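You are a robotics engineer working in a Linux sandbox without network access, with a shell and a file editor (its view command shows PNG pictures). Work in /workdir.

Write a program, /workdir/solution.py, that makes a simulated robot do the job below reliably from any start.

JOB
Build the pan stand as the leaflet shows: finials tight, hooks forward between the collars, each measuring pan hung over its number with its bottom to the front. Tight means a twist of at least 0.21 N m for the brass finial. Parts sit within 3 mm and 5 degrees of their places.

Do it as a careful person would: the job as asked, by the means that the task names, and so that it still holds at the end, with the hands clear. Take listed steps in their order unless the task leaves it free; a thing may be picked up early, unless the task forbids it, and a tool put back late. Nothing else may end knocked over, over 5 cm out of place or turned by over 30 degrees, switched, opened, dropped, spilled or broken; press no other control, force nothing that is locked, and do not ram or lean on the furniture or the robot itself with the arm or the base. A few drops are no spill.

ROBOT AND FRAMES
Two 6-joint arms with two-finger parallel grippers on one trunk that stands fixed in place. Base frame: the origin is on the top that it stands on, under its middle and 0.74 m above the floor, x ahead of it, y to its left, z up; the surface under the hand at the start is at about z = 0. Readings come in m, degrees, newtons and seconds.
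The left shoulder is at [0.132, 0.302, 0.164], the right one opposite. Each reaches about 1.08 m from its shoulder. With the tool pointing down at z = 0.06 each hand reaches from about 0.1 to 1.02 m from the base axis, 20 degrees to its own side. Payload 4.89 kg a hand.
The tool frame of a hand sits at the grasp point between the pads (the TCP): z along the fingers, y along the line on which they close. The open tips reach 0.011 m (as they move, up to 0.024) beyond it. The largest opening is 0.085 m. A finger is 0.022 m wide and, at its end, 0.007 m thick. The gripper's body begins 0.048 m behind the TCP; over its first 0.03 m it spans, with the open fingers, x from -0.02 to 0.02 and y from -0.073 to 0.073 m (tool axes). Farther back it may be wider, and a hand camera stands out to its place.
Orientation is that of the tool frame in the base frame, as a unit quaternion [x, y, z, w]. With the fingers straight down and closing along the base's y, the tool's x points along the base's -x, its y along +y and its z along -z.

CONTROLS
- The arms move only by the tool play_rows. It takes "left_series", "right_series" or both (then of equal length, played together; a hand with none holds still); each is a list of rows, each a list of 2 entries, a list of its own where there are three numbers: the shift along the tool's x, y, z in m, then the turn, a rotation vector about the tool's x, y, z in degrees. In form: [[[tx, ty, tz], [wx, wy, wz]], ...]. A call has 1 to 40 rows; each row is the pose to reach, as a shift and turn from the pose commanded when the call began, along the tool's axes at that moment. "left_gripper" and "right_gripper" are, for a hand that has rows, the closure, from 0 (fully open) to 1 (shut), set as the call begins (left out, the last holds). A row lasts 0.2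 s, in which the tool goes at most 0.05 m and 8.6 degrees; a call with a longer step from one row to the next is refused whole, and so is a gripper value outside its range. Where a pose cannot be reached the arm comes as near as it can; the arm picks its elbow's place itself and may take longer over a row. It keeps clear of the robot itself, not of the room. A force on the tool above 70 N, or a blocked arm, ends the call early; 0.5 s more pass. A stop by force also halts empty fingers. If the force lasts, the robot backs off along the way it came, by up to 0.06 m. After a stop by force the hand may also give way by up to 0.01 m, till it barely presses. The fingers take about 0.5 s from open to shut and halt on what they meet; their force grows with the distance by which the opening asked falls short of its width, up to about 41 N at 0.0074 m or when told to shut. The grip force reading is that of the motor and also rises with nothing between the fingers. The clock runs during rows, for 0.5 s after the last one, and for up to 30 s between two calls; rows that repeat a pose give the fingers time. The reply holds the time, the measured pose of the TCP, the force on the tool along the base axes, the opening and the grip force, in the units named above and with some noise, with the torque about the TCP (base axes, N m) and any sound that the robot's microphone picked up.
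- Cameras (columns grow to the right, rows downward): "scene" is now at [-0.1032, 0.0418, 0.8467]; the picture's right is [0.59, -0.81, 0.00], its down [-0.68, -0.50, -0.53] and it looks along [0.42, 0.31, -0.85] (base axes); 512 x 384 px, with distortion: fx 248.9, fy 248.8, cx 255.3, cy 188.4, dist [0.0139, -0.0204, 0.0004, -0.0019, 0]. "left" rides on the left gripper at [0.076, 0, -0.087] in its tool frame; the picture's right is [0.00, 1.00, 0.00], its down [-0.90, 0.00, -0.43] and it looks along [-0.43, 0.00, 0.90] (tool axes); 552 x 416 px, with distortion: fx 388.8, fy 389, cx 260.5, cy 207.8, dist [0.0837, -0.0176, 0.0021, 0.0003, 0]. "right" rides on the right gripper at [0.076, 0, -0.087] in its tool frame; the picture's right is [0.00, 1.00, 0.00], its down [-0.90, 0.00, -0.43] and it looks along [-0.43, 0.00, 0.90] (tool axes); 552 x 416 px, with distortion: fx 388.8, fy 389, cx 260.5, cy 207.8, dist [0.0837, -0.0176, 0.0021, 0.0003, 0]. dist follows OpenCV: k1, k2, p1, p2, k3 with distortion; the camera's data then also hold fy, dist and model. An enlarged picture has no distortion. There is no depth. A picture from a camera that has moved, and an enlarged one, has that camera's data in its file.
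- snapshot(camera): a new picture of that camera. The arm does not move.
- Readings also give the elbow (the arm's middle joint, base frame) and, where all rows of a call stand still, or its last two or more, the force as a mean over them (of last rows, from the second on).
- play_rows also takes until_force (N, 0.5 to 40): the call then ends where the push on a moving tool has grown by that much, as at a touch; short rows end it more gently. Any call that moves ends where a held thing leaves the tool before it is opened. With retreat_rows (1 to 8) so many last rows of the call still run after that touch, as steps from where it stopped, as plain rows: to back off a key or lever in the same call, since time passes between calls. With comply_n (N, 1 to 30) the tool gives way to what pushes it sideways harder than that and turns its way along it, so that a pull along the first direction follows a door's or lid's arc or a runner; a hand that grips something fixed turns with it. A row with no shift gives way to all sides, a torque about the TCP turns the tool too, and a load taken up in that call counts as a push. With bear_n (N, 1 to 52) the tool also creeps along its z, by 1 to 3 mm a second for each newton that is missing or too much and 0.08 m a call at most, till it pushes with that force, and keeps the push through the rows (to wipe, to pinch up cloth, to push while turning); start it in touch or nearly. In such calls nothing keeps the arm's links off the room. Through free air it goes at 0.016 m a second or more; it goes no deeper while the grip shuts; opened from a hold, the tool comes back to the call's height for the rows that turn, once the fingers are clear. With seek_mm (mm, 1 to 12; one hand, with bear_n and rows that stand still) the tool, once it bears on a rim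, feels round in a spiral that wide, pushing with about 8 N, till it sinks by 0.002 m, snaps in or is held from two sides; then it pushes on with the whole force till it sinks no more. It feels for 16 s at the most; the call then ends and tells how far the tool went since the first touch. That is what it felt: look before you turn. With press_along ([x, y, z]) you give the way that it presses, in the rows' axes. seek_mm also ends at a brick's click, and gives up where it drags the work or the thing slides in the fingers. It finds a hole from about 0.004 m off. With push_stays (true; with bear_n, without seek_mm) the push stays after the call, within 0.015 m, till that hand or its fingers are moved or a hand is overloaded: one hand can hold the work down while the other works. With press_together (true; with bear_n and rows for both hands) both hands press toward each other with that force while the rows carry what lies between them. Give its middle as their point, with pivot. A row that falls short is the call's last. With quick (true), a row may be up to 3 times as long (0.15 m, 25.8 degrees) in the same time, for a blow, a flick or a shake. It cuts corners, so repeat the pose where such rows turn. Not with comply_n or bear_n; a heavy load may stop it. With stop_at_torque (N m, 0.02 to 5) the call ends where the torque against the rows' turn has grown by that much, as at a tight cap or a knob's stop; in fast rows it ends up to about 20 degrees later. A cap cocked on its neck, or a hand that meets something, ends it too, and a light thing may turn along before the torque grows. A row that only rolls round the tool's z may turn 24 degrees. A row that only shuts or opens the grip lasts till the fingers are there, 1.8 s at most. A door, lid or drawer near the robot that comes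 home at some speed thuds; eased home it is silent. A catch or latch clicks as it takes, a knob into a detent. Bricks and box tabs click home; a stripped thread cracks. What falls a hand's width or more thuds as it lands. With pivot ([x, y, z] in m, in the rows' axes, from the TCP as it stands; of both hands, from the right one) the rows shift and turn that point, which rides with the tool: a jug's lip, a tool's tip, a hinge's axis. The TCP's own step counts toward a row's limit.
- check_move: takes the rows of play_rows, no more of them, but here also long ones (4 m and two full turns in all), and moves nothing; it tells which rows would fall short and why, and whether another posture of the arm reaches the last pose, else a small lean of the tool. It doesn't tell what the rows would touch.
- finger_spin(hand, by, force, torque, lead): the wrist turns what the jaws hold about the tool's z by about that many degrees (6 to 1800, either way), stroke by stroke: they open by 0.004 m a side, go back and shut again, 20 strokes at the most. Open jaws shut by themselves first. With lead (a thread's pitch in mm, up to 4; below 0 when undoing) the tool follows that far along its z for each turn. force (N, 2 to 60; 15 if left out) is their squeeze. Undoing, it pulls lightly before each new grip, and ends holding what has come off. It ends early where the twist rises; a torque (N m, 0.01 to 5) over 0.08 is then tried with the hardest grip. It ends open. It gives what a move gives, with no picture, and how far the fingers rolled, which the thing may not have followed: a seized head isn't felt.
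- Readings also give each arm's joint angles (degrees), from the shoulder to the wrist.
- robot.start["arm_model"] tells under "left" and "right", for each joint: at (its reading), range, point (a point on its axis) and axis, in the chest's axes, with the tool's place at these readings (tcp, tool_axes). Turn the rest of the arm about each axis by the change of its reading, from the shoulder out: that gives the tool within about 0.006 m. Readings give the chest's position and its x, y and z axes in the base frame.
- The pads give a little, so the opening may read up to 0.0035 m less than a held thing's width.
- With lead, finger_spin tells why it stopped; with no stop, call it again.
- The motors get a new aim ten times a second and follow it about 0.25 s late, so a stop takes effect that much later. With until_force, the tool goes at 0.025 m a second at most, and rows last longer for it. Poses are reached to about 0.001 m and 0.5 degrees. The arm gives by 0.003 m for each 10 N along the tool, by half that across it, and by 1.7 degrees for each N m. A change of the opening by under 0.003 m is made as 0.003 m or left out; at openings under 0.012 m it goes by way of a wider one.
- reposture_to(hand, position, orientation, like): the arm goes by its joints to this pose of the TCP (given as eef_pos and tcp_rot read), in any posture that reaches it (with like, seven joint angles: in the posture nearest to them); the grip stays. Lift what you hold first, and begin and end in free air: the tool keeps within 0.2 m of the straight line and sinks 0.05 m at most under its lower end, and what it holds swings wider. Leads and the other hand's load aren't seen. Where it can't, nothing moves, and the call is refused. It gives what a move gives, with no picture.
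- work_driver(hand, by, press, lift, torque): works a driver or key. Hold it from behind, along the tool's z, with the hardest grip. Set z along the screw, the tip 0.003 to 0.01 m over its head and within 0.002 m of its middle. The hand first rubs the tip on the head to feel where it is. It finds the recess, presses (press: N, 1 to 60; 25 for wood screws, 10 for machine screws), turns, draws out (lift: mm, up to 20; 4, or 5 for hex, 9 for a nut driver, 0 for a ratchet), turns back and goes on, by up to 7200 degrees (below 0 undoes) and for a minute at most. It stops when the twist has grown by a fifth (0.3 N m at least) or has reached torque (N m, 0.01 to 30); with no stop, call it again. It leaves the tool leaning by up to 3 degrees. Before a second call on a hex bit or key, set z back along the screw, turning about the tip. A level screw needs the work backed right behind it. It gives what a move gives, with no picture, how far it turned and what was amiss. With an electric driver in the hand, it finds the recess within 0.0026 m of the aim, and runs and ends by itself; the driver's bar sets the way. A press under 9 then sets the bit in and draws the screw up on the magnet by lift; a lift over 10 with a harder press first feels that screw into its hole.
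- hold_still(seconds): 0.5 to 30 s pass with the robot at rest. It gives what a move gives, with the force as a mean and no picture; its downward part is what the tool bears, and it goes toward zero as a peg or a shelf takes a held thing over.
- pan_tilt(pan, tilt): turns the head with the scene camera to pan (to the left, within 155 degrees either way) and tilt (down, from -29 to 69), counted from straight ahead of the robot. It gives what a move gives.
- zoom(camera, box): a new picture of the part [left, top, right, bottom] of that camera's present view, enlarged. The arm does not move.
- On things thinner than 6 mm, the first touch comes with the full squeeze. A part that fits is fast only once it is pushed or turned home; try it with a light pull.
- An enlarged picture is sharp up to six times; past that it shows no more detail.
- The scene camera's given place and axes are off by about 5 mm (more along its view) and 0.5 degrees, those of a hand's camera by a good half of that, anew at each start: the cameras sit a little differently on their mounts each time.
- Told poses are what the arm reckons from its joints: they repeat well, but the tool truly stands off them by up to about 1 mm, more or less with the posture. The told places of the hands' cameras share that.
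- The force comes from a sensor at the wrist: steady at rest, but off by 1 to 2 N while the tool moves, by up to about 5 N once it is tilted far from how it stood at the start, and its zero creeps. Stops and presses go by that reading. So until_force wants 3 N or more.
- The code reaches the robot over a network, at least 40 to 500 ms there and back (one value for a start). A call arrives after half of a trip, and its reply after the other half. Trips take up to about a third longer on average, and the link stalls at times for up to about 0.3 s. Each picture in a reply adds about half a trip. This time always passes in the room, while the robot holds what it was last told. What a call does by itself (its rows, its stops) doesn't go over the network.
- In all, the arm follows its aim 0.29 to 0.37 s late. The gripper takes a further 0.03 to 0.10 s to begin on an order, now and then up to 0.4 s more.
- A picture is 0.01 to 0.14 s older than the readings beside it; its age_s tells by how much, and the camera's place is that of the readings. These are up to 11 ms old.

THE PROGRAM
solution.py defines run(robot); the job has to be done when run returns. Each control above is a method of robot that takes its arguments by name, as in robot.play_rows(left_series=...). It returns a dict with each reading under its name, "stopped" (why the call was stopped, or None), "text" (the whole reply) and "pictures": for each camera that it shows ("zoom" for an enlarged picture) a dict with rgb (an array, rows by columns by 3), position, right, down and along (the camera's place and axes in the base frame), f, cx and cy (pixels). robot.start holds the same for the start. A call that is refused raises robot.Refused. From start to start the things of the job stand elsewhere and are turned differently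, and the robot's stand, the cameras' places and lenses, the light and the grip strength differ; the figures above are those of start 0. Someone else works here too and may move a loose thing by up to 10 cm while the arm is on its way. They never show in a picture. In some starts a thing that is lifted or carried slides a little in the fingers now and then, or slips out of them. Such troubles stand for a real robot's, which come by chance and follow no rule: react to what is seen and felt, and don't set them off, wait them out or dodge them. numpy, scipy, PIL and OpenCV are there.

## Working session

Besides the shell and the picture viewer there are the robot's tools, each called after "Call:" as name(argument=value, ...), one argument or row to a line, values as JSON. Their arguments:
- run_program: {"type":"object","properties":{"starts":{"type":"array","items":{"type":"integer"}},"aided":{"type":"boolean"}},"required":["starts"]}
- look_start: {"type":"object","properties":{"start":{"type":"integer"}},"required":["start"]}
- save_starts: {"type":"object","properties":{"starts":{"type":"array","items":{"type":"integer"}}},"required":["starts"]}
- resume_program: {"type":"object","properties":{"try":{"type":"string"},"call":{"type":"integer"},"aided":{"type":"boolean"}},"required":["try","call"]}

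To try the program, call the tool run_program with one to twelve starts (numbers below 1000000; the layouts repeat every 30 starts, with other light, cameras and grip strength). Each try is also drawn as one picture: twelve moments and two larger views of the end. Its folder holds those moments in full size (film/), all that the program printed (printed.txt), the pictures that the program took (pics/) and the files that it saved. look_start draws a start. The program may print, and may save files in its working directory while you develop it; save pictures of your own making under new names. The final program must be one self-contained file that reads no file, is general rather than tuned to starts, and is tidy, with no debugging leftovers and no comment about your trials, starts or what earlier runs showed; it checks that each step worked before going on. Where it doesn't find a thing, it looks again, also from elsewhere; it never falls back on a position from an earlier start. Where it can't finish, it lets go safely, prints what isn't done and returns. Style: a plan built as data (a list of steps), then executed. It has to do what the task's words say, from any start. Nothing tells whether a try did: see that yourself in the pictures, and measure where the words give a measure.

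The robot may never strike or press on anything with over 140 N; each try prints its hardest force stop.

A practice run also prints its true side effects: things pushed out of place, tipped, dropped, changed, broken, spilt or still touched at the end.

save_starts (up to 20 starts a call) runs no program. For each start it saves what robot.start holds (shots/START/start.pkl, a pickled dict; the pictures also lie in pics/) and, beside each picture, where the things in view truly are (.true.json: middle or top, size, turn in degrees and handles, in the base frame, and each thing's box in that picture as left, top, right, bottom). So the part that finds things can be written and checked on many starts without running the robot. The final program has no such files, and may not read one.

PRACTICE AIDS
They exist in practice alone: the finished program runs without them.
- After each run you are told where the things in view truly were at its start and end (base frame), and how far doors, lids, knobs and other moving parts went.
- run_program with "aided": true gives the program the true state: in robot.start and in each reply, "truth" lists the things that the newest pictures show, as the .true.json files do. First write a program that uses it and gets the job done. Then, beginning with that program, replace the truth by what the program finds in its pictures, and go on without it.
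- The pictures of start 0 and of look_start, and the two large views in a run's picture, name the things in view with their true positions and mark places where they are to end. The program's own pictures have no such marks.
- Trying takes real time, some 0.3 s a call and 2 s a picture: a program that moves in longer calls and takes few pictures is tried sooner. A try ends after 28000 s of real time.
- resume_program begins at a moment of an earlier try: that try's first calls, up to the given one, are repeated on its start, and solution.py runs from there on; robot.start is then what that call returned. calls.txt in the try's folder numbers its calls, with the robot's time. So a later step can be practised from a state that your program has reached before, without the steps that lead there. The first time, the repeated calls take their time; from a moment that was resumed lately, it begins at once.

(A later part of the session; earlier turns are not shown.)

```bash
cd /workdir; cat src/20_kinematics.py src/30_motion.py
```

```text
# ---------------------------------------------------------------- the left arm's model

CAMERA = Pose([0.076, 0, -0.087], np.array([[0, 1, 0], [-0.9026, 0, -0.4305], [-0.4305, 0, 0.9026]]).T)
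JOINTS = [0, 1, 3, 4, 5, 6]


class Kinematics:
    """Joint angles to poses and back, and the arm's bulk as a set of balls."""

    def __init__(self, start):
        model, chest = start['arm_model']['left'], np.array(start['chest position'])
        self.at = np.array(model['at'])[JOINTS]
        self.limits = np.array(model['range'])[JOINTS]
        self.points = np.array(model['point'])[JOINTS] + chest
        self.axes = unit(np.array(model['axis'])[JOINTS])
        axes = Rotation.from_matrix(np.array(model['tool_axes']).T).as_matrix()
        self.tool = Pose(np.array(model['tcp']) + chest, axes)
        base, shoulder, elbow, wrist, knuckle, flange = self.points
        side = -self.axes[1]
        self.offset = (knuckle - base) @ side
        upper, fore = (v - side * (v @ side) for v in (elbow - shoulder, wrist - elbow))
        self.upper, self.fore = np.linalg.norm(upper), np.linalg.norm(fore)
        self.link = abs((flange - knuckle) @ self.axes[4])
        self.hand = (self.tool.p - knuckle) @ axes[:, 2]
        centre = self.tool.p - self.hand * axes[:, 2]
        links = [(0, balls(base - 0.12 * Z, base + 0.02 * Z, 0.066)),
                 (1, balls(shoulder - 0.08 * side, shoulder + 0.018 * side, 0.064)),
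                 (1, balls(shoulder, shoulder + upper, 0.05)),
                 (2, balls(elbow + 0.01 * side, elbow + 0.14 * side, 0.062)),
                 (2, balls(elbow, wrist, 0.04)),
                 (3, balls(wrist - 0.02 * side, wrist + 0.12 * side, 0.043)),
                 (4, balls(knuckle - 0.15 * (centre - knuckle), centre, 0.043)),
                 (4, balls(centre - 0.02 * axes[:, 2], centre + 0.1 * axes[:, 2], 0.043))]
        self.link_of = np.concatenate([np.full(len(b), k) for k, b in links])
        self.arm = np.vstack([b for _, b in links])
        self.palm = np.vstack([balls([0, 0, -0.14], [0, 0, -0.085], 0.04),
                               balls([0, -0.053, -0.066], [0, 0.053, -0.066], 0.022),
                               balls([0.04, 0, -0.13], [0.076, 0, -0.1], 0.014),
                               balls([0.081, -0.008, -0.098], [0.081, 0.008, -0.098], 0.026)])

    def frames(self, q):
        """For rows of joint angles, how each link is turned and shifted from the model's stance."""
        q = np.radians(np.atleast_2d(q) - self.at)
        R, t, out = np.tile(np.eye(3), (len(q), 1, 1)), np.zeros((len(q), 3)), []
        for k in range(6):
            r = Rotation.from_rotvec(q[:, k, None] * self.axes[k]).as_matrix()
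            t = t + np.einsum('nij,nj->ni', R, self.points[k] - r @ self.points[k])
            R = R @ r
            out.append((R, t))
        return out

    def poses(self, q):
        return [Pose(t, R) @ self.tool for R, t in zip(*self.frames(q)[5])]

    def solve(self, pose):
        """The joint angles for a pose with the elbow up, or None."""
        base, z = self.points[0], pose.R[:, 2]
        centre = pose.p - self.hand * z - base
        far = np.hypot(*centre[:2])
        if far < self.offset + 0.03:
            return None
        heading = np.arctan2(centre[1], centre[0]) + np.arcsin(self.offset / far)
        out = np.array([np.cos(heading), np.sin(heading), 0])
        left = np.cross(Z, out)
        link = unit(np.cross(z, left))
        wrist = centre - self.link * link
        reach = np.hypot(wrist @ out, wrist[2])
        bend = (reach ** 2 - self.upper ** 2 - self.fore ** 2) / (2 * self.upper * self.fore)
        if abs(bend) > 0.97:
            return None
        elbow = np.arccos(bend)
        lift = np.arctan2(wrist @ out, wrist[2]) - np.arctan2(self.fore * np.sin(elbow), self.upper + self.fore * bend)
        q = np.degrees([-heading, lift, elbow, lift + elbow + np.arctan2(link[2], link @ out),
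                        np.arccos(-z @ left), np.arctan2(-link @ pose.R[:, 1], -link @ pose.R[:, 0])])
        inside = np.all(q > self.limits[:, 0] + 4) and np.all(q < self.limits[:, 1] - 4)
        return q if inside and 15 < q[4] < 165 else None

    def clearance(self, q, obstacles, load=None):
        """The least room (m, up to 0.05) between the arm, with what it carries, and the obstacles or itself."""
        frames = self.frames(q)
        hand = self.palm if load is None else np.vstack([self.palm, load])
        model = np.vstack([self.arm, np.c_[self.tool @ hand[:, :3], hand[:, 3]]])
        link_of = np.r_[self.link_of, np.full(len(hand), 5)]
        at = np.concatenate([np.einsum('nij,mj->nmi', R, model[link_of == k, :3]) + t[:, None]
                             for k, (R, t) in enumerate(frames)], axis=1)
        radius, room = model[:, 3], np.full(len(at), 0.05)
        middle = at.mean(0)
        sweep = np.linalg.norm(at - middle, axis=-1).max(0) + radius + 0.05
        for solid in obstacles:
            near = (link_of > 0) & (solid.distance(middle) < sweep)
            if near.any():
                room = np.minimum(room, (solid.distance(at[:, near]) - radius[near]).min(1))
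        for a, b in ((link_of <= 1, link_of >= 3), (link_of == 2, link_of == 5)):
            apart = np.linalg.norm(at[:, a, None] - at[:, None, b], axis=-1) - radius[a, None] - radius[b]
            room = np.minimum(room, apart.min((1, 2)))
        return room


# ---------------------------------------------------------------- moving the left arm

FULL_OPENING = 0.0853
ROOM = 0.012


def finger_tip(opening):
    """How far the finger tips reach beyond the TCP at an opening."""
    return float(np.interp(opening, [0, 0.02, 0.04, 0.06, 0.075, FULL_OPENING],
                           [0.024, 0.0237, 0.022, 0.0186, 0.0147, 0.011]))


def finger_balls(opening):
    y, tip = opening / 2 + 0.005, finger_tip(opening)
    rods = [balls([x, s * y, tip - 0.005], [x, s * y, tip - 0.035], 0.006) for s in (-1, 1) for x in (-0.006, 0.006)]
    return np.vstack(rods + [balls([0, s * (y + 0.008), tip - 0.04], [0, s * (y + 0.016), -0.05], 0.014) for s in (-1, 1)])


def eased(count):
    """Shares of a way, slow at both ends."""
    return (1 - np.cos(np.pi * np.arange(1, count + 1) / count)) / 2


class Hand:
    """The left hand: readings, straight moves, and planned moves that keep off the obstacles."""

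    def __init__(self, robot, obstacles):
        self.robot, self.obstacles = robot, obstacles
        self.kin = Kinematics(robot.start)
        self.load = None
        self.read(robot.start)
        self.aim = self.pose

    def read(self, reply):
        self.reply = reply
        self.pose = Pose(reply['left_eef_pos'], Rotation.from_quat(reply['left_tcp_rot']).as_matrix())
        self.q = np.array(reply['left_joint angles'])[JOINTS]
        self.opening = reply['left_opening']
        self.force = np.array(reply['left_wrist_force'])
        return reply

    def play(self, poses, opening=None, **options):
        """Plays poses as rows. Returns why it stopped early, or None."""
        if opening is not None:
            options['left_gripper'] = float(np.clip(1 - opening / FULL_OPENING, 0, 1))
        for k in range(0, len(poses), 40):
            steps = [self.aim.inv() @ pose for pose in poses[k:k + 40]]
            rows = [[s.p.tolist(), Rotation.from_matrix(s.R).as_rotvec(degrees=True).tolist()] for s in steps]
            reply = self.read(self.robot.play_rows(left_series=rows, **options))
            self.aim = poses[k:k + 40][-1]
            if reply['stopped'] or 'bear_n' in options or 'out of reach' in reply['text']:
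                self.aim = self.pose
            if reply['stopped']:
                return reply['stopped']
        return None

    def line(self, goal, speed=0.1, **options):
        """Moves straight to a pose."""
        far, degrees = self.aim.gap(goal)
        count = int(np.ceil(np.pi / 2 * max(far / (0.2 * speed), degrees / 7, 0.6)))
        return self.play([self.aim.toward(goal, s) for s in eased(count)] + [goal], **options)

    def grip(self, opening):
        """Drives the fingers toward an opening and returns the opening that they reach."""
        self.play([self.aim] * 3, opening=opening)
        return self.opening

    def route(self, goal, opening=None):
        """Joint angles to pass on the way to a pose, or None if no way with room is found."""
        end = self.kin.solve(goal)
        if end is None:
            return None
        obstacles, bulk = self.obstacles(), finger_balls(self.opening if opening is None else opening)
        if self.load is not None:
            bulk = np.vstack([bulk, self.load])
        first, last = self.kin.clearance([self.q, end], obstacles, bulk)
        if last < 0.002:
            return None

        def variants(pose, q):
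            out = [q]
            for z, x in itertools.product((pose.p[2], pose.p[2] + 0.06, 0.22, 0.3, 0.34), (0, 0.42, 0.48, 0.55)):
                if pose.p[2] <= z <= 0.34:
                    other = self.kin.solve(Pose([max(x, pose.p[0]), pose.p[1], z], pose.R))
                    if other is not None and all(np.abs(other - o).max() > 1 for o in out):
                        out.append(other)
            return out

        known = {}

        def free(a, b):
            key = (a.tobytes(), b.tobytes())
            if key not in known:
                q = np.linspace(a, b, int(np.abs((b - a) * [1, 1, 1, 0.6, 0.6, 0.5]).max() / 1.5) + 2)
                need = np.full(len(q), ROOM)
                for edge, room in ((self.q, first), (end, last)):
                    need = np.minimum(need, room - 0.001 + 0.0006 * np.abs(q - edge).max(1))
                known[key] = bool(np.all(self.kin.clearance(q, obstacles, bulk) >= need))
            return known[key]

        ways = [[self.q, a, b, end] for a in variants(self.pose, self.q) for b in variants(goal, end)]
        ways.sort(key=lambda way: np.linalg.norm(np.diff(way, axis=0)[:, :5], axis=1).sum())
        for way in ways:
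            if free(way[0], way[1]) and free(way[2], way[3]) and free(way[1], way[2]):
                return way
        return None

    def go(self, goal, speed=0.2, opening=None):
        """Moves to a pose by a way that keeps off all that is known."""
        way = self.route(goal, opening)
        if way is None:
            raise Trouble('no free way to %s' % goal)
        poses = []
        for a, b in zip(way, way[1:]):
            if np.abs(b - a).max() > 1e-6:
                along = self.kin.poses(np.linspace(a, b, 13))
                far, degrees = 12 * np.max([u.gap(v) for u, v in zip(along, along[1:])], axis=0)
                count = int(np.ceil(np.pi / 2 * max(far / (0.2 * speed), degrees / 7.5, 1)))
                poses += self.kin.poses(a + np.outer(eased(count), b - a))
        stopped = self.play(poses[:-1] + [goal, goal], opening)
        if stopped:
            raise Trouble(stopped)
        if self.pose.gap(goal)[0] > 0.01:
            raise Trouble('the arm fell short of %s' % goal)
```

```bash
cd /workdir; cat src/40_vision.py src/50_parts.py
```

```text
# ---------------------------------------------------------------- pictures

class View:
    """A picture, its camera's pose, and the solids that stand in the way."""

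    def __init__(self, picture, pose=None, screens=()):
        axes = Rotation.from_matrix(np.array([picture[k] for k in ('right', 'down', 'along')]).T).as_matrix()
        self.pose, self.screens = pose or Pose(picture['position'], axes), list(screens)
        self.f = np.array([picture['f'], picture.get('fy', picture['f'])])
        self.centre = np.array([picture['cx'], picture['cy']])
        self.dist = np.array(picture.get('dist', np.zeros(5)), float)
        self.rgb = np.asarray(picture['rgb'])
        self.size = np.array(self.rgb.shape[1::-1])
        smooth = cv2.GaussianBlur(self.rgb.astype(np.float32), (0, 0), 0.7)
        self.slopes = [cv2.Scharr(smooth, -1, *d, scale=1 / 32) for d in ((1, 0), (0, 1))]
        self.grain = max(float(np.median(np.linalg.norm(self.slopes[0], axis=2))), 0.7)

    def project(self, points, pose=None):
        """Pixels of points; those far outside the picture all land off it."""
        seen = (pose or self.pose).inv() @ points
        xy = seen[..., :2] / np.maximum(seen[..., 2:], 1e-4)
        x, y = np.moveaxis(np.clip(xy, -1.1, 1.1), -1, 0)
        (k1, k2, p1, p2, k3), r2 = self.dist, x * x + y * y
        gain = 1 + r2 * (k1 + r2 * (k2 + r2 * k3))
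        bent = np.stack([x * gain + 2 * p1 * x * y + p2 * (r2 + 2 * x * x),
                         y * gain + 2 * p2 * x * y + p1 * (r2 + 2 * y * y)], -1)
        return bent * self.f + self.centre

    def inside(self, pixels, margin=3):
        return np.all((pixels >= margin) & (pixels <= self.size - 1 - margin), axis=-1)

    def sample(self, image, pixels):
        return cv2.remap(image, pixels.astype(np.float32), None, cv2.INTER_LINEAR, borderMode=cv2.BORDER_REPLICATE)

    def edges(self, shape, pose):
        """The rows of the shape's outline that are in view, their pixels, and the normals there."""
        eye = pose.inv() @ self.pose.p
        rows = outline(shape, eye, 4 * min(np.linalg.norm(s.pose.p - eye) for s in shape) / self.f[0])
        points = pose @ rows[:, :3]
        pixels = self.project(points)
        along = self.project(points + 1e-4 * rows[:, 3:6] @ pose.R.T) - pixels
        length = np.linalg.norm(along, axis=1)
        keep = self.inside(pixels) & (length * np.linalg.norm(points - self.pose.p, axis=1) > 5e-6 * self.f[0])
        for screen in self.screens:
            keep &= ~screen.hides(points, self.pose.p)
        return rows[keep], pixels[keep], along[keep, ::-1] * [1, -1] / length[keep, None]

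    def steps(self, pixels, normals, reach):
        """Offsets along the normals at which the picture has a like edge, and how clear each is (0 to 1)."""
        offsets = np.arange(-np.ceil(reach) - 1, np.ceil(reach) + 1.5)
        at = pixels[:, None] + offsets[:, None] * normals[:, None]
        gx, gy = (self.sample(slope, at) for slope in self.slopes)
        nx, ny = normals[:, 0, None, None], normals[:, 1, None, None]
        across, along = np.linalg.norm(gx * nx + gy * ny, axis=2), np.linalg.norm(gx * ny - gy * nx, axis=2)
        a, b, c = across[:, :-2], across[:, 1:-1], across[:, 2:]
        peak = (b > a) & (b >= c) & self.inside(at[:, 1:-1], 1)
        strength = np.maximum(b - 1.5 * along[:, 1:-1] - self.grain, 0) * peak
        return offsets[1:-1] + peak * (a - c) / np.minimum(2 * (a + c - 2 * b), -1e-6), strength / (strength + 4 * self.grain)


def matches(view, shape, pose, blur):
    """Where the picture has the shape's edges, looking about `blur` pixels to each side."""
    rows, pixels, normals = view.edges(shape, pose)
    if not len(rows):
        return rows, pixels, normals, np.zeros(0)
    offsets, clear = view.steps(pixels, normals, 2.5 * blur)
    weight = clear ** 2 * np.exp(-0.5 * (offsets / blur) ** 2)
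    best = np.arange(len(rows)), weight.argmax(1)
    return rows, pixels + offsets[best][:, None] * normals, normals, weight[best]


def support(views, shape, pose):
    """How well (0 to 1) the pictures bear out a shape at a pose; a piece that is amiss counts heavily."""
    found = [matches(view, shape, pose, 1.0) for view in views]
    piece = np.concatenate([f[0][:, 6] for f in found]).astype(int)
    if len(piece) < 15:
        return 0.0
    count = np.bincount(piece)
    share = np.bincount(piece, np.sqrt(np.concatenate([f[3] for f in found]))) / np.maximum(count, 1)
    return float(np.exp(np.average(np.log(share + 0.02), weights=np.sqrt(count))))


def fit(views, shape, pose, slack, blurs=(5, 3, 2, 1.2, 1, 1), mount_slack=None):
    """The pose near a guess at which a shape's edges lie on those in the pictures.

    slack says how far it may be off along and about its own axes (mm, degrees). With mount_slack
    the cameras' poses get one shared correction too, which is left in the views."""
    slack = np.r_[slack, np.zeros(6) if mount_slack is None else mount_slack]
    free, state, cameras = np.flatnonzero(slack), np.zeros(12), [view.pose for view in views]
    for blur in blurs:
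        found = [matches(view, shape, pose.nudged(state[:6]), blur) for view in views]
        weight = np.concatenate([f[3] for f in found])

        def misses(s):
            at = pose.nudged(s[:6])
            return np.concatenate([((view.project(at @ rows[:, :3], camera.nudged(s[6:])) - pixels) * normals).sum(1)
                                   for view, camera, (rows, pixels, normals, _) in zip(views, cameras, found)])

        miss = misses(state)
        slope = np.stack([(misses(state + 0.01 * np.eye(12)[k]) - miss) / 0.01 for k in free], 1)
        step, prior = np.zeros(len(free)), slack[free] ** -2.0
        for _ in range(4):
            trust = 0.25 * weight / (1 + ((miss + slope @ step) / (0.5 * blur)) ** 2) / (0.5 * blur) ** 2
            step = -np.linalg.solve((slope.T * trust) @ slope + np.diag(prior), (slope.T * trust) @ miss + prior * state[free])
        state[free] += step
        for view, camera in zip(views, cameras):
            view.pose = camera.nudged(state[6:])
    return pose.nudged(state[:6])


def finger_screens(tool, opening):
    """What the fingers hide from the hand's camera."""
    y, tip = opening * 500, finger_tip(opening) * 1000
    solids = [block([-12, s * (y - 1), tip + 1], [12, s * (y + 9), tip - 45]) for s in (-1, 1)]
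    solids += [block([-15, s * (y + 2), tip - 12], [15, s * (y + 15), tip - 70]) for s in (-1, 1)]
    solids += [block([-20, s * (y + 4), tip - 32], [20, s * (y + 35), tip - 70]) for s in (-1, 1)]
    return [solid.placed(tool) for solid in solids]


TURNS = 12


def edge_maps(views, xs, ys, z):
    """For each of TURNS directions, how clearly the pictures show such an edge near each cell of a level."""
    fine = [np.linspace(a[0], a[-1], 2 * len(a) - 1) for a in (xs, ys)]
    grid = np.stack([*np.meshgrid(*fine, indexing='ij'), np.full([len(a) for a in fine], z)], -1)
    maps = np.zeros((TURNS, len(xs), len(ys)), np.float32)
    for view in views:
        pixels = view.project(grid)
        seen = view.inside(pixels)
        if not seen.any():
            continue
        level = cv2.GaussianBlur(view.sample(view.rgb, pixels).astype(np.float32), (0, 0), 0.8)
        gy, gx = (cv2.Scharr(level, -1, *d, scale=1 / 32) for d in ((1, 0), (0, 1)))
        c, s = (gx * gx - gy * gy).sum(2), 2 * (gx * gy).sum(2)
        size = np.hypot(c, s) + 1e-6
        strength = np.maximum(np.sqrt(size) - view.grain, 0) * seen
        clear = strength / (strength + 5 * view.grain)
        for k in range(TURNS):
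            cos, sin = float(np.cos(2 * np.pi * k / TURNS)), float(np.sin(2 * np.pi * k / TURNS))
            like = clear * np.maximum(-(c * cos + s * sin) / size, 0) ** 4
            maps[k] = np.maximum(maps[k], cv2.dilate(like, np.ones((3, 3)))[::2, ::2])
    return maps - 0.7 * cv2.blur(maps.mean(0), (5, 5))


def scan(views, shape, centre, reach, yaws, cell, count=4):
    """The likeliest level poses of a shape, seen from above, within reach (along x, y) of a centre."""
    rows = outline(shape, 50 * Z, 1.5 * cell)
    rows = rows[np.abs(rows[:, 5]) < 0.8]
    levels = np.round(rows[:, 2] / (3 * cell))
    pad = int(np.hypot(*rows[:, :2].T).max() / cell) + 2
    nx, ny = (int(r / cell) for r in np.broadcast_to(reach, 2))
    xs, ys = (c + cell * np.arange(-n - pad, n + pad + 1) for c, n in zip(centre, (nx, ny)))
    scores = np.zeros((len(yaws), 2 * nx + 1, 2 * ny + 1), np.float32)
    for level in np.unique(levels):
        part = rows[levels == level]
        maps = edge_maps(views, xs, ys, centre[2] + part[:, 2].mean())
        for score, yaw in zip(scores, yaws):
            cells = np.round(part[:, :3] @ turn(Z, yaw).T / cell).astype(int) + pad
            kinds = np.round((np.degrees(np.arctan2(part[:, 4], part[:, 3])) + yaw) / 180 * TURNS).astype(int) % TURNS
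            for (i, j, _), k in zip(cells, kinds):
                score += maps[k, i:i + 2 * nx + 1, j:j + 2 * ny + 1]
    found = []
    for _ in range(count):
        k, i, j = np.unravel_index(scores.argmax(), scores.shape)
        found.append(flat([xs[i + pad], ys[j + pad], centre[2]], yaws[k]))
        scores[np.abs(wrap(np.array(yaws) - yaws[k])) < 20, max(i - 4, 0):i + 5, max(j - 4, 0):j + 5] = -np.inf
    return found


# ---------------------------------------------------------------- the parts (shapes in mm, places in m)

def square(x, y, half, low, high):
    return block([x - half, y - half, low], [x + half, y + half, high])


def circle(centre, radius, axis=Z):
    return rod(centre, centre, radius, axis)


def mat(a, b):
    return [block([-a, -b, 12], [a, b, 12]), block([-a - 3, -b - 3, 0], [a + 3, b + 3, 11.9], drawn=False)]


def pan(radius, depth):
    """Origin in the middle of the bottom's outside, z out of it, x along the handle."""
    ring, face = radius + 52.3, 2.5 - depth
    return [circle([0, 0, 0], radius - 0.7), rod([0, 0, -depth], [0, 0, -1], radius - 0.5, drawn=False),
            block([radius - 2, -5.5, -depth + 0.1], [ring - 8, 5.5, face - 0.1]),
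            rod([ring, 0, -depth], [ring, 0, face], 10.8), circle([ring, 0, face], 6.5)]


SOCKETS = (-160, 160)
SEATS = (-108, -36, 36, 108)
WIRE = np.array([[10.3, 0, -14.7], [10.3, 0, -41.6], [20.8, 0, -49.8], [35.8, 0, -37.8]])
PANS = {'25 ml pan': (19.7, 24), '40 ml pan': (22.6, 28.5), '60 ml pan': (25.8, 32.7), '80 ml pan': (28.5, 34.6)}

FOOT_MARKS = [block([34, -145, 22.2], [54.2, 145, 22.2])] + \
             [s for y in SOCKETS for s in (square(0, y, 14.1, 22, 47), square(0, y, 9.6, 47, 47))]
FOOT = [block([-59.7, -184.5, 0], [59.7, 184.5, 21.5])] + FOOT_MARKS
POST = [square(0, 0, 7.95, -200, 0), rod([0, 0, -1], [0, 0, 20.4], 3.95), circle([0, 0, 22], 3)]
BAR = [block([-7, -172, -7], [7, 172, 7])] + \
      [block([-8.8, y + d - 1.5, -8.8], [8.8, y + d + 1.5, 8.8]) for y in SEATS for d in (-10.5, 10.5)]
HOLES = [circle([0, y, z], 4.75) for y in SOCKETS for z in (-7, 7)]
RAIL = BAR + HOLES
FINIAL = [rod([0, 0, 2.5], [0, 0, 12], 13.8), ball([0, 0, 22.5], 7.5)]
HOOK = [block([-9.5, -6.8, -2.2], [9.5, 6.8, 0]), block([7.4, -6.7, -23.5], [9.4, 6.7, -0.5]),
        block([-9.4, -6.7, -14.5], [-7.4, 6.7, -0.5])] + [rod(a, b, 1.95) for a, b in zip(WIRE, WIRE[1:])]
HOOK_BOARD = mat(135, 115) + [block([-7, -108, 59], [7, 108, 73])] + [square(-100, y, 14, 12, 36) for y in (-50, 50)]
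PAN_BOARD = mat(165, 110)
RAIL_BOARD = mat(30, 185) + [block([-25, y - 5, 12], [25, y + 5, 18]) for y in (-72, 72)]


class Part:
    """A thing on the table: its shape, how it is told from others, how it can lie, and where it is."""

    def __init__(self, name, shape, telling=None, enough=0.4, levels=(0,), yaws=range(-40, 41, 2), cell=0.004,
                 slack=(8, 8, 1, 0.3, 0.3, 3)):
        self.name, self.shape, self.telling, self.enough = name, shape, telling, enough
        self.levels, self.yaws, self.cell, self.slack = levels, list(yaws), cell, slack
        self.pose = None

    def solids(self, pose=None):
        return [solid.placed(pose or self.pose) for solid in self.shape if solid.half.min() > 0]

    def score(self, views, pose):
        whole = support(views, self.shape, pose)
        return whole if self.telling is None else min(whole, support(views, self.telling, pose))


def kit():
    """All the things of the job, by name."""
    parts = [Part('foot', FOOT, slack=(8, 8, 0, 0, 0, 3)), Part('hook board', HOOK_BOARD, enough=0.35), Part('pan board', PAN_BOARD, enough=0.6),
             Part('rail board', RAIL_BOARD),
             Part('rail', BAR, enough=0.3, levels=(0.009, 0.027), yaws=np.arange(-90, 90, 1.5), cell=0.002,
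                  slack=(8, 8, 8, 3, 3, 3))]
    parts += [Part('post %d' % k, POST, enough=0.35, levels=(0.212,), yaws=range(-45, 45, 6), cell=0.001,
                   slack=(6, 6, 1, 1, 1, 4)) for k in (1, 2)]
    parts += [Part('finial %d' % k, FINIAL, enough=0.45, levels=(0.012, 0), yaws=[0], cell=0.002,
                   slack=(5, 5, 2, 1, 1, 0)) for k in (1, 2)]
    parts += [Part('hook %d' % k, HOOK, enough=0.25, levels=(0.075,), yaws=range(-20, 21, 4), cell=0.001,
                   slack=(2, 4, 1, 1, 1, 2)) for k in (1, 2, 3, 4)]
    parts += [Part(name, pan(*size), pan(*size)[:1], 0.6, (size[1] / 1000 + 0.012, size[1] / 1000), range(0, 360, 4),
                   0.002, (5, 5, 2, 2, 2, 4)) for name, size in PANS.items()]
    return {part.name: part for part in parts}
```

```bash
cd /workdir; cat src/60_bench.py src/70_handling.py src/80_job.py
```

```text
# ---------------------------------------------------------------- knowing where things are

def camera_over(point, distance, lean=0.0, side=0.0, roll=0.0):
    """The tool pose whose camera looks at a point from above, leaning toward a side (degrees from +x)."""
    camera = Pose(point + distance * Z, turn(Z, roll) @ np.array([Y, X, -Z]).T)
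    return camera.turned(turn(Z, side) @ Y, lean, point) @ CAMERA.inv()


class Bench:
    """The hand, its camera, and all that is known about the things on the table."""

    def __init__(self, robot):
        self.robot, self.parts = robot, kit()
        self.foot, self.rail = self.parts['foot'], self.parts['rail']
        self.fixtures = [block([-900, -2000, -900], [900, 2000, 0]), block([-160, -40, 0], [0, 40, 900]),
                         block([-900, 0, 720], [100, 2000, 800]), block([200, -900, 0], [900, -240, 900])]
        self.wall = self.held = self.grip = None
        self.overviews = []
        self.hand = Hand(robot, self.obstacles)
        self.lens = View(robot.start['pictures']['left'])
        self.mount = self.hand.pose.inv() @ self.lens.pose

    def obstacles(self, but=()):
        placed = [part for part in self.parts.values() if part.pose is not None and part not in (self.held, *but)]
        return self.fixtures + [solid for part in placed for solid in part.solids()]

    def room(self, tool, opening, but=(), load=None):
        """The room round the arm at a pose. The fingers and their load may come closer than the rest."""
        q = self.hand.kin.solve(tool)
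        if q is None:
            return -1.0
        close = finger_balls(opening) if load is None else np.vstack([finger_balls(opening), load])
        return float(self.hand.kin.clearance(q, self.obstacles(but), close - [0, 0, 0, ROOM])[0])

    def look(self, at=None):
        """A picture from the hand's camera, enlarged round some points if they are given."""
        tool = self.hand.pose
        if at is None:
            picture = self.robot.snapshot(camera='left')['pictures']['left']
        else:
            pixels = self.lens.project(at, tool @ self.mount)
            low, high = pixels.min(0), pixels.max(0)
            half = self.lens.size / 2 * np.clip(((high - low + 24) / self.lens.size).max(), 0.25, 0.98)
            middle = np.clip((low + high) / 2, half, self.lens.size - half)
            picture = self.robot.zoom(camera='left', box=np.r_[middle - half, middle + half].round().tolist())['pictures']['zoom']
        view = View(picture, tool @ self.mount, finger_screens(tool, self.hand.opening))
        view.tool = tool
        return view

    def look_from(self, tools):
        """A picture from the first of some tool poses that the arm can get to, or None."""
        for tool in tools:
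            if self.room(tool, self.hand.opening) > ROOM and self.hand.route(tool):
                self.hand.go(tool)
                return self.look()
        return None

    def look_at(self, point, distance, roll=0.0):
        """A picture of a place, from as nearly above as the arm can get, or None."""
        leans = [(0, 0)] + list(itertools.product((15, 28, 42), (0, -45, -90, 45, 90, 180)))
        return self.look_from(camera_over(np.array(point, float), distance, *lean, roll) for lean in leans)

    def refit(self, part, views, pose=None, blurs=(8, 5, 3, 2, 1.2, 1, 1)):
        """Brings a part's pose up to date if the pictures show it about there."""
        pose = fit(views, part.shape, pose or part.pose, part.slack, blurs)
        if part.score(views, pose) < part.enough:
            return False
        part.pose = pose
        return True

    def floor(self, point):
        """The height of the board or the table under a point."""
        boards = [part for name, part in self.parts.items() if 'board' in name and part.pose is not None]
        return 0.012 * any(board.solids()[0].distance(np.array([*point[:2], 0.006])) < 0 for board in boards)

    def spot(self, part, views, centre, reach):
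        """Searches pictures for a part within reach of a place."""
        twins = [other.pose.p for other in self.parts.values()
                 if other.shape is part.shape and other is not part and other.pose is not None]
        guesses = [guess for z in part.levels
                   for guess in scan(views, part.shape, [*centre[:2], z], reach, part.yaws, part.cell)]
        poses = [fit(views, part.shape, guess, part.slack, (4, 2.5, 1.5, 1, 1)) for guess in guesses]
        poses = [pose for pose in poses if all(np.linalg.norm(pose.p - twin) > 0.012 for twin in twins)]
        scores = [part.score(views, pose) for pose in poses]
        if not poses or max(scores) < part.enough:
            return False
        afloat = [len(part.levels) > 1 and abs(pose.p[2] - min(part.levels) - self.floor(pose.p)) > 0.008 for pose in poses]
        part.pose = poses[int(np.argmax(scores - 0.1 * np.array(afloat)))]
        return True

    def search(self, part, centre=None, reach=0.15):
        """Looks for a part round a place (its last one if none is given), from one side after another."""
        centre = np.array([*(part.pose.p if centre is None else centre)[:2], part.levels[0]])
        distance = 0.42 - part.levels[0] if part.cell > 0.001 else 0.2
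        for offset in ((0.04, 0, 0), (0.12, 0, 0), (0.02, 0.11, 0), (0.02, -0.11, 0), (-0.06, 0, 0)):
            view = self.look_at(centre + np.array(offset) * distance / 0.4, distance)
            if view and self.spot(part, [view], centre, reach):
                return view
        raise Trouble('the %s is not to be seen' % part.name)

    def park_right_arm(self):
        start = self.robot.start
        here = Pose(start['right_eef_pos'], Rotation.from_quat(start['right_tcp_rot']).as_matrix())
        way = ([0.45, -0.36, 0.33] - here.p) @ here.R
        reply = self.robot.play_rows(right_series=[[(way * s).tolist(), [0, 0, 0]] for s in eased(24)])
        if reply['right_eef_pos'][1] > -0.33:
            raise Trouble('the right arm is still in the way')

    def find_wall(self):
        """The wall behind the robot meets the table in a dark line."""
        xs, ys = np.arange(-0.42, -0.16, 0.002), np.arange(-0.55, -0.1, 0.005)
        grid = np.stack([*np.meshgrid(xs, ys, indexing='ij'), np.zeros((len(xs), len(ys)))], -1)
        for pan in (-110, -125, -95):
            self.robot.pan_tilt(pan=pan, tilt=69)
            view = View(self.robot.snapshot(camera='scene')['pictures']['scene'])
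            shade = np.median(view.sample(view.rgb, view.project(grid)).mean(2), axis=1)
            dip = 1 - shade[7:-7] / np.minimum(shade[:-14], shade[14:])
            if dip.max() > 0.1:
                self.wall = xs[7 + dip.argmax()] + 0.004
                self.fixtures.append(block([-900, -2000, 0], [self.wall * 1000, 2000, 2000]))
                return
        raise Trouble('the wall behind the arm is not to be seen')

    def survey(self):
        """Finds the boards and the foot, and on the boards the parts."""
        parts, x = self.parts, self.wall + 0.63
        views = [view for view in (self.look_at([x, y, 0], 0.42) for y in (0.4, 0.14)) if view]
        self.find(parts['hook board'], views, [x, 0.12], 0.2)
        board = parts['hook board'].pose
        for k, y in enumerate((0.05, -0.05), 1):
            parts['post %d' % k].pose = board @ Pose([-0.1, y, 0.212])
        for k, y in enumerate((-0.072, -0.024, 0.024, 0.072), 1):
            parts['hook %d' % k].pose = board @ Pose([0, y, 0.075])
        for k, y in enumerate((-0.05, 0.05), 1):
            self.find(parts['finial %d' % k], views, board @ [0.095, y, 0], 0.05)
        views += [view for view in (self.look_at(p, 0.42) for p in ([x + 0.1, 0.5, 0], [x, 0.8, 0])) if view]
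        self.find(self.foot, views, [x - 0.08, 0.47], (0.16, 0.22))
        self.find(self.rail, views, [x + 0.08, 0.5], (0.15, 0.22))
        self.find(parts['rail board'], views, [x + 0.08, self.foot.pose.p[1]], (0.1, 0.12))
        self.find(parts['pan board'], views, [x, 0.82], 0.2)
        board = parts['pan board'].pose
        self.fixtures.append(block([-900, 580, 0], [board.p[0] * 1000 - 220, 2000, 280]))
        for name in PANS:
            self.find(parts[name], views, board.p, (0.22, 0.18))
        self.overviews = views

    def find(self, part, views, centre, reach):
        if not self.spot(part, views, centre, reach):
            self.search(part, centre, np.add(reach, 0.08))

    def calibrate(self):
        """Learns how the camera really sits on the hand, from pictures of a socket with the hand rolled."""
        for y in (-0.16, 0.16, -0.16):
            place = self.foot.pose @ [0.05, 0.62 * y, 0]
            place[0] = max(place[0], self.wall + 0.6)
            stances = [(0.25, -10), (0.25, 110), (0.15, 140), (0.15, 30), (0.15, -80), (0.25, -130)]
            views = [self.look_from(Pose(place + (z + up) * Z + out * X, down(yaw)) for up in (0, 0.05) for out in (0, 0.05))
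                     for z, yaw in stances]
            views = [view for view in views if view]
            if len(views) < 4:
                continue
            every, pose = views + self.overviews, self.foot.pose
            pose = fit(every, FOOT, flat([*pose.p[:2], 0], pose.yaw), [8, 8, 0, 0, 0, 3], (14, 10, 7, 5, 3, 2),
                       [3, 3, 6, 0.4, 0.4, 0.4])
            pose = fit(every, FOOT_MARKS, pose, [3, 3, 0, 0, 0, 1], (3, 2, 1.2, 1, 1), [3, 3, 3, 0.4, 0.4, 0.4])
            if min(support([view], FOOT_MARKS, pose) for view in views) > 0.4:
                self.mount, self.foot.pose = views[0].tool.inv() @ views[0].pose, pose
                return
            self.overviews = [self.search(self.foot)]
        raise Trouble('the pictures of the foot do not agree')


# ---------------------------------------------------------------- taking and carrying

HOVER = 0.06


def backed(tool, by):
    return tool @ Pose(-by * Z)


class Handler(Bench):
    """Takes parts up, carries them and lets them go."""

    def choose(self, part, grips, opening, goals=(), but=()):
        """Of some tool poses in a part's frame, the first with ample room to take it and to bring it to its goals."""
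        def room(grip):
            tool = part.pose @ grip
            rooms = [self.room(tool, opening, [part]), self.room(backed(tool, HOVER), opening)]
            if min(rooms) > 0:
                rooms += [self.room(goal @ grip, opening, [part, *but]) for goal in goals]
            return min(rooms + [0.016])

        rooms = [room(grip) for grip in grips]
        for k in np.argsort(-np.array(rooms), kind='stable')[:6]:
            if rooms[k] > 0.003 and self.hand.route(backed(part.pose @ grips[k], HOVER), opening):
                return grips[k]
        return None

    def reach(self, part, grips, opening, goals=(), but=()):
        """Brings the open fingers round a part, looking on the way whether it is still there."""
        hand = self.hand
        for _ in range(5):
            grip = self.choose(part, grips(part), opening, goals, but)
            if grip is None:
                raise Trouble('no room to take the %s' % part.name)
            hand.go(backed(part.pose @ grip, HOVER), opening=opening)
            before, views = part.pose, [self.look()]
            if not self.refit(part, views):
                if not self.spot(part, views, part.pose.p, 0.02):
                    self.search(part)
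                continue
            if part.pose.gap(before)[0] > 0.008:
                continue
            hand.line(backed(part.pose @ grip, 0.03))
            views.append(self.look())
            if self.refit(part, views[1:], blurs=(5, 3, 2, 1)) and self.refit(part, views, blurs=(2, 1.2, 1, 1)):
                tool = part.pose @ grip
                hand.line(backed(tool, 0.025), 0.05)
                hand.line(tool, 0.03, until_force=6)
                if hand.pose.gap(tool)[0] < 0.003:
                    return grip
            hand.line(backed(hand.aim, HOVER))
        raise Trouble('the fingers did not get round the %s' % part.name)

    def take(self, part, grips, width, spare, goals=(), but=(), lift=0.05):
        """Takes a part and lifts it; afterwards self.grip is its pose in the hand."""
        hand = self.hand
        for _ in range(3):
            self.reach(part, grips, width + spare, goals, but)
            if -0.0035 < hand.grip(0) - width < 0.002:
                self.hold(part, hand.pose.inv() @ part.pose)
                self.grip.p[1] = 0
                hand.line(hand.aim.shifted(lift * Z), 0.04)
                return
            hand.grip(width + spare)
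            hand.line(backed(hand.aim, HOVER))
        raise Trouble('the %s would not be gripped' % part.name)

    def hold(self, part, grip):
        self.held, self.grip = part, grip
        self.hand.load = np.vstack([solid.bulk() for solid in part.solids(grip)])

    def let_go(self, opening, back=HOVER):
        hand = self.hand
        if self.held:
            self.held.pose = hand.pose @ self.grip
        self.held = self.grip = hand.load = None
        hand.grip(opening)
        hand.line(backed(hand.aim, back), 0.06)

    def inspect(self, views, slack, blurs=(12, 8, 5, 3, 2, 1.2, 1, 1)):
        """Measures how the held part sits in the fingers (slack in the tool's axes) and returns where it is."""
        part, view = self.held, views[0]
        pose = fit(views, [solid.placed(self.grip) for solid in part.shape], view.tool, slack, blurs) @ self.grip
        if part.score(views, pose) < part.enough:
            raise Trouble('the %s is not in the fingers as it should be' % part.name)
        self.hold(part, view.tool.inv() @ pose)
        return pose


# ---------------------------------------------------------------- the steps

def grips_from(points, yaws, tilts):
    return [Pose(point, down(yaw, tilt)) for tilt in tilts for yaw in yaws for point in points]


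class Builder(Handler):

    def stand(self, foot):
        """The finished stand's posts and rail, on a foot."""
        solids = [block([-10, y - 10, 0], [10, y + 10, 245]) for y in SOCKETS] + [block([-10, -172, 222], [12, 172, 238])]
        return [solid.placed(foot) for solid in solids]

    def foot_room(self, foot, parts):
        """The least gap between the foot's slab and some parts."""
        rim = foot @ stroke([[0.06, 0.185, 0.01], [-0.06, 0.185, 0.01], [-0.06, -0.185, 0.01], [0.06, -0.185, 0.01],
                             [0.06, 0.185, 0.01]], 0.008)[:, :3]
        return min(solid.distance(rim + z * Z).min() for part in parts for solid in part.solids() for z in (0, 0.015))

    def choose_site(self):
        """Where the foot has to stand for the arm to get at all of the stand."""
        kin, here = self.hand.kin, self.foot.pose
        boards = [part for name, part in self.parts.items() if 'board' in name]
        tools = [Pose([0, y, z], down(0)) for y in (-0.16, -0.1, 0, 0.1, 0.16) for z in (0.26, 0.3)]
        sweep = [kin.solve(Pose(kin.points[0] + turn(Z, a) @ [0.45, 0, 0.13], down(a))) for a in range(-40, 70, 6)]

        def merit(foot):
            q = [kin.solve(foot @ tool) for tool in tools]
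            if any(angles is None for angles in q):
                return -1
            arm = min(kin.clearance(q, self.fixtures).min(), kin.clearance(sweep, self.stand(foot)).min())
            shift = max(np.linalg.norm((foot @ [0, y, 0] - here @ [0, y, 0]) * [1, 3, 0]) for y in (-0.16, 0.16))
            return min(arm, 0.03) + 2 * min(self.foot_room(foot, boards), 0.008) - 0.03 * shift

        self.site = here
        for scale in (2, 2, 1, 1, 0.5, 0.5):
            steps = itertools.product((0, 0.015, -0.015), (0, 0.006, -0.006), (0, 2, -2))
            self.site = max((flat(self.site.p + scale * np.array([x, y, 0]), self.site.yaw + scale * yaw)
                             for x, y, yaw in steps), key=merit)

    def slide_foot(self, free):
        """Draws the foot to its site by those of its sockets that are empty."""
        hand, foot = self.hand, self.foot
        for _ in range(5):
            off = {y: np.linalg.norm((self.site @ [0, y, 0] - foot.pose @ [0, y, 0]) * [1, 0.5, 0]) for y in free}
            for y in sorted(free, key=lambda y: -off[y]):
                grips = grips_from([[0.002, y, 0.054]], [0], (30, 36, 24, 42))
                if off[y] > 0.006 and self.choose(foot, grips, 0.05):
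                    break
            else:
                return
            self.reach(foot, lambda part: grips, 0.05)
            if abs(hand.grip(0) - 0.028) < 0.003:
                socket, other, way = foot.pose @ [0, y, 0], foot.pose @ [0, -y, 0], self.site @ [0, y, 0]
                way = (way - socket) * [1, 1, 0]
                before, after = socket - other, socket + way - other
                swing = np.degrees(np.arctan2(np.cross(before, after)[2], before @ after))
                self.held, self.grip = foot, hand.pose.inv() @ foot.pose
                hand.line(hand.aim.turned(Z, swing, socket).shifted(way), 0.04)
            self.let_go(0.05)
            view = self.look_at(foot.pose.p, 0.38)
            if not (view and self.refit(foot, [view], blurs=(20, 14, 8, 5, 3, 2, 1, 1))):
                self.search(foot)

    def set_post(self, name, y):
        """Stands a post in the socket at y along the foot."""
        hand, post, foot = self.hand, self.parts[name], self.foot
        seat = Pose([0, y, 0.222])
        self.take(post, lambda part: grips_from([[0, 0, -0.013]], [0], (25, 31, 19, 37)), 0.016, 0.024,
                  [foot.pose @ seat, foot.pose @ seat.shifted(0.06 * Z)], lift=0.06)
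        slack = [3, 0.3, 3, 0.3, 3, 0.3]
        self.inspect([self.look()], slack)
        hand.go(foot.pose @ seat.shifted(0.05 * Z) @ self.grip.inv(), 0.12)
        for height in (0.034, 0.031, 0.031):
            views = [self.look(), self.look(np.array([foot.pose @ [d, y + d, 0.047] for d in (-0.03, 0.03)]))]
            now = self.inspect(views, slack)
            for view in views:
                view.screens += post.solids(now)
            foot.pose = fit(views, FOOT_MARKS, foot.pose, [2, 2, 0, 0, 0, 0.5], (8, 5, 3, 2, 1.2, 1))
            goal = foot.pose @ seat.shifted(height * Z)
            print('  post off', goal.inv() @ now @ Pose([0, 0, -0.2]), 'grip', self.grip)
            hand.line(goal @ now.inv() @ hand.aim, 0.03)
        top = hand.aim
        print(hand.line(top.shifted(-0.036 * Z), 0.02, until_force=15), hand.reply['text'], top.p - hand.pose.p)
        self.look()
        axis = (hand.aim.R.T @ -Z).tolist()
        hand.play([hand.aim] * 5, bear_n=30, press_along=axis)
        print(hand.reply['text'], top.p - hand.pose.p)
        self.let_go(0.04)
        view = self.look()
        print('post', foot.pose.inv() @ post.pose, self.refit(post, [view]), foot.pose.inv() @ post.pose)


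def run(robot):
    builder = Builder(robot)
    plan = [('clearing the way', builder.park_right_arm),
            ('finding the wall', builder.find_wall),
            ('finding the parts', builder.survey),
            ('calibrating the camera', builder.calibrate),
            ('choosing a site', builder.choose_site),
            ('foot', builder.slide_foot, (-0.16, 0.16)),
            ('post 1', builder.set_post, 'post 1', -0.16),
            ('foot', builder.slide_foot, (0.16,)),
            ('post 2', builder.set_post, 'post 2', 0.16)]
    execute(builder, plan)
```

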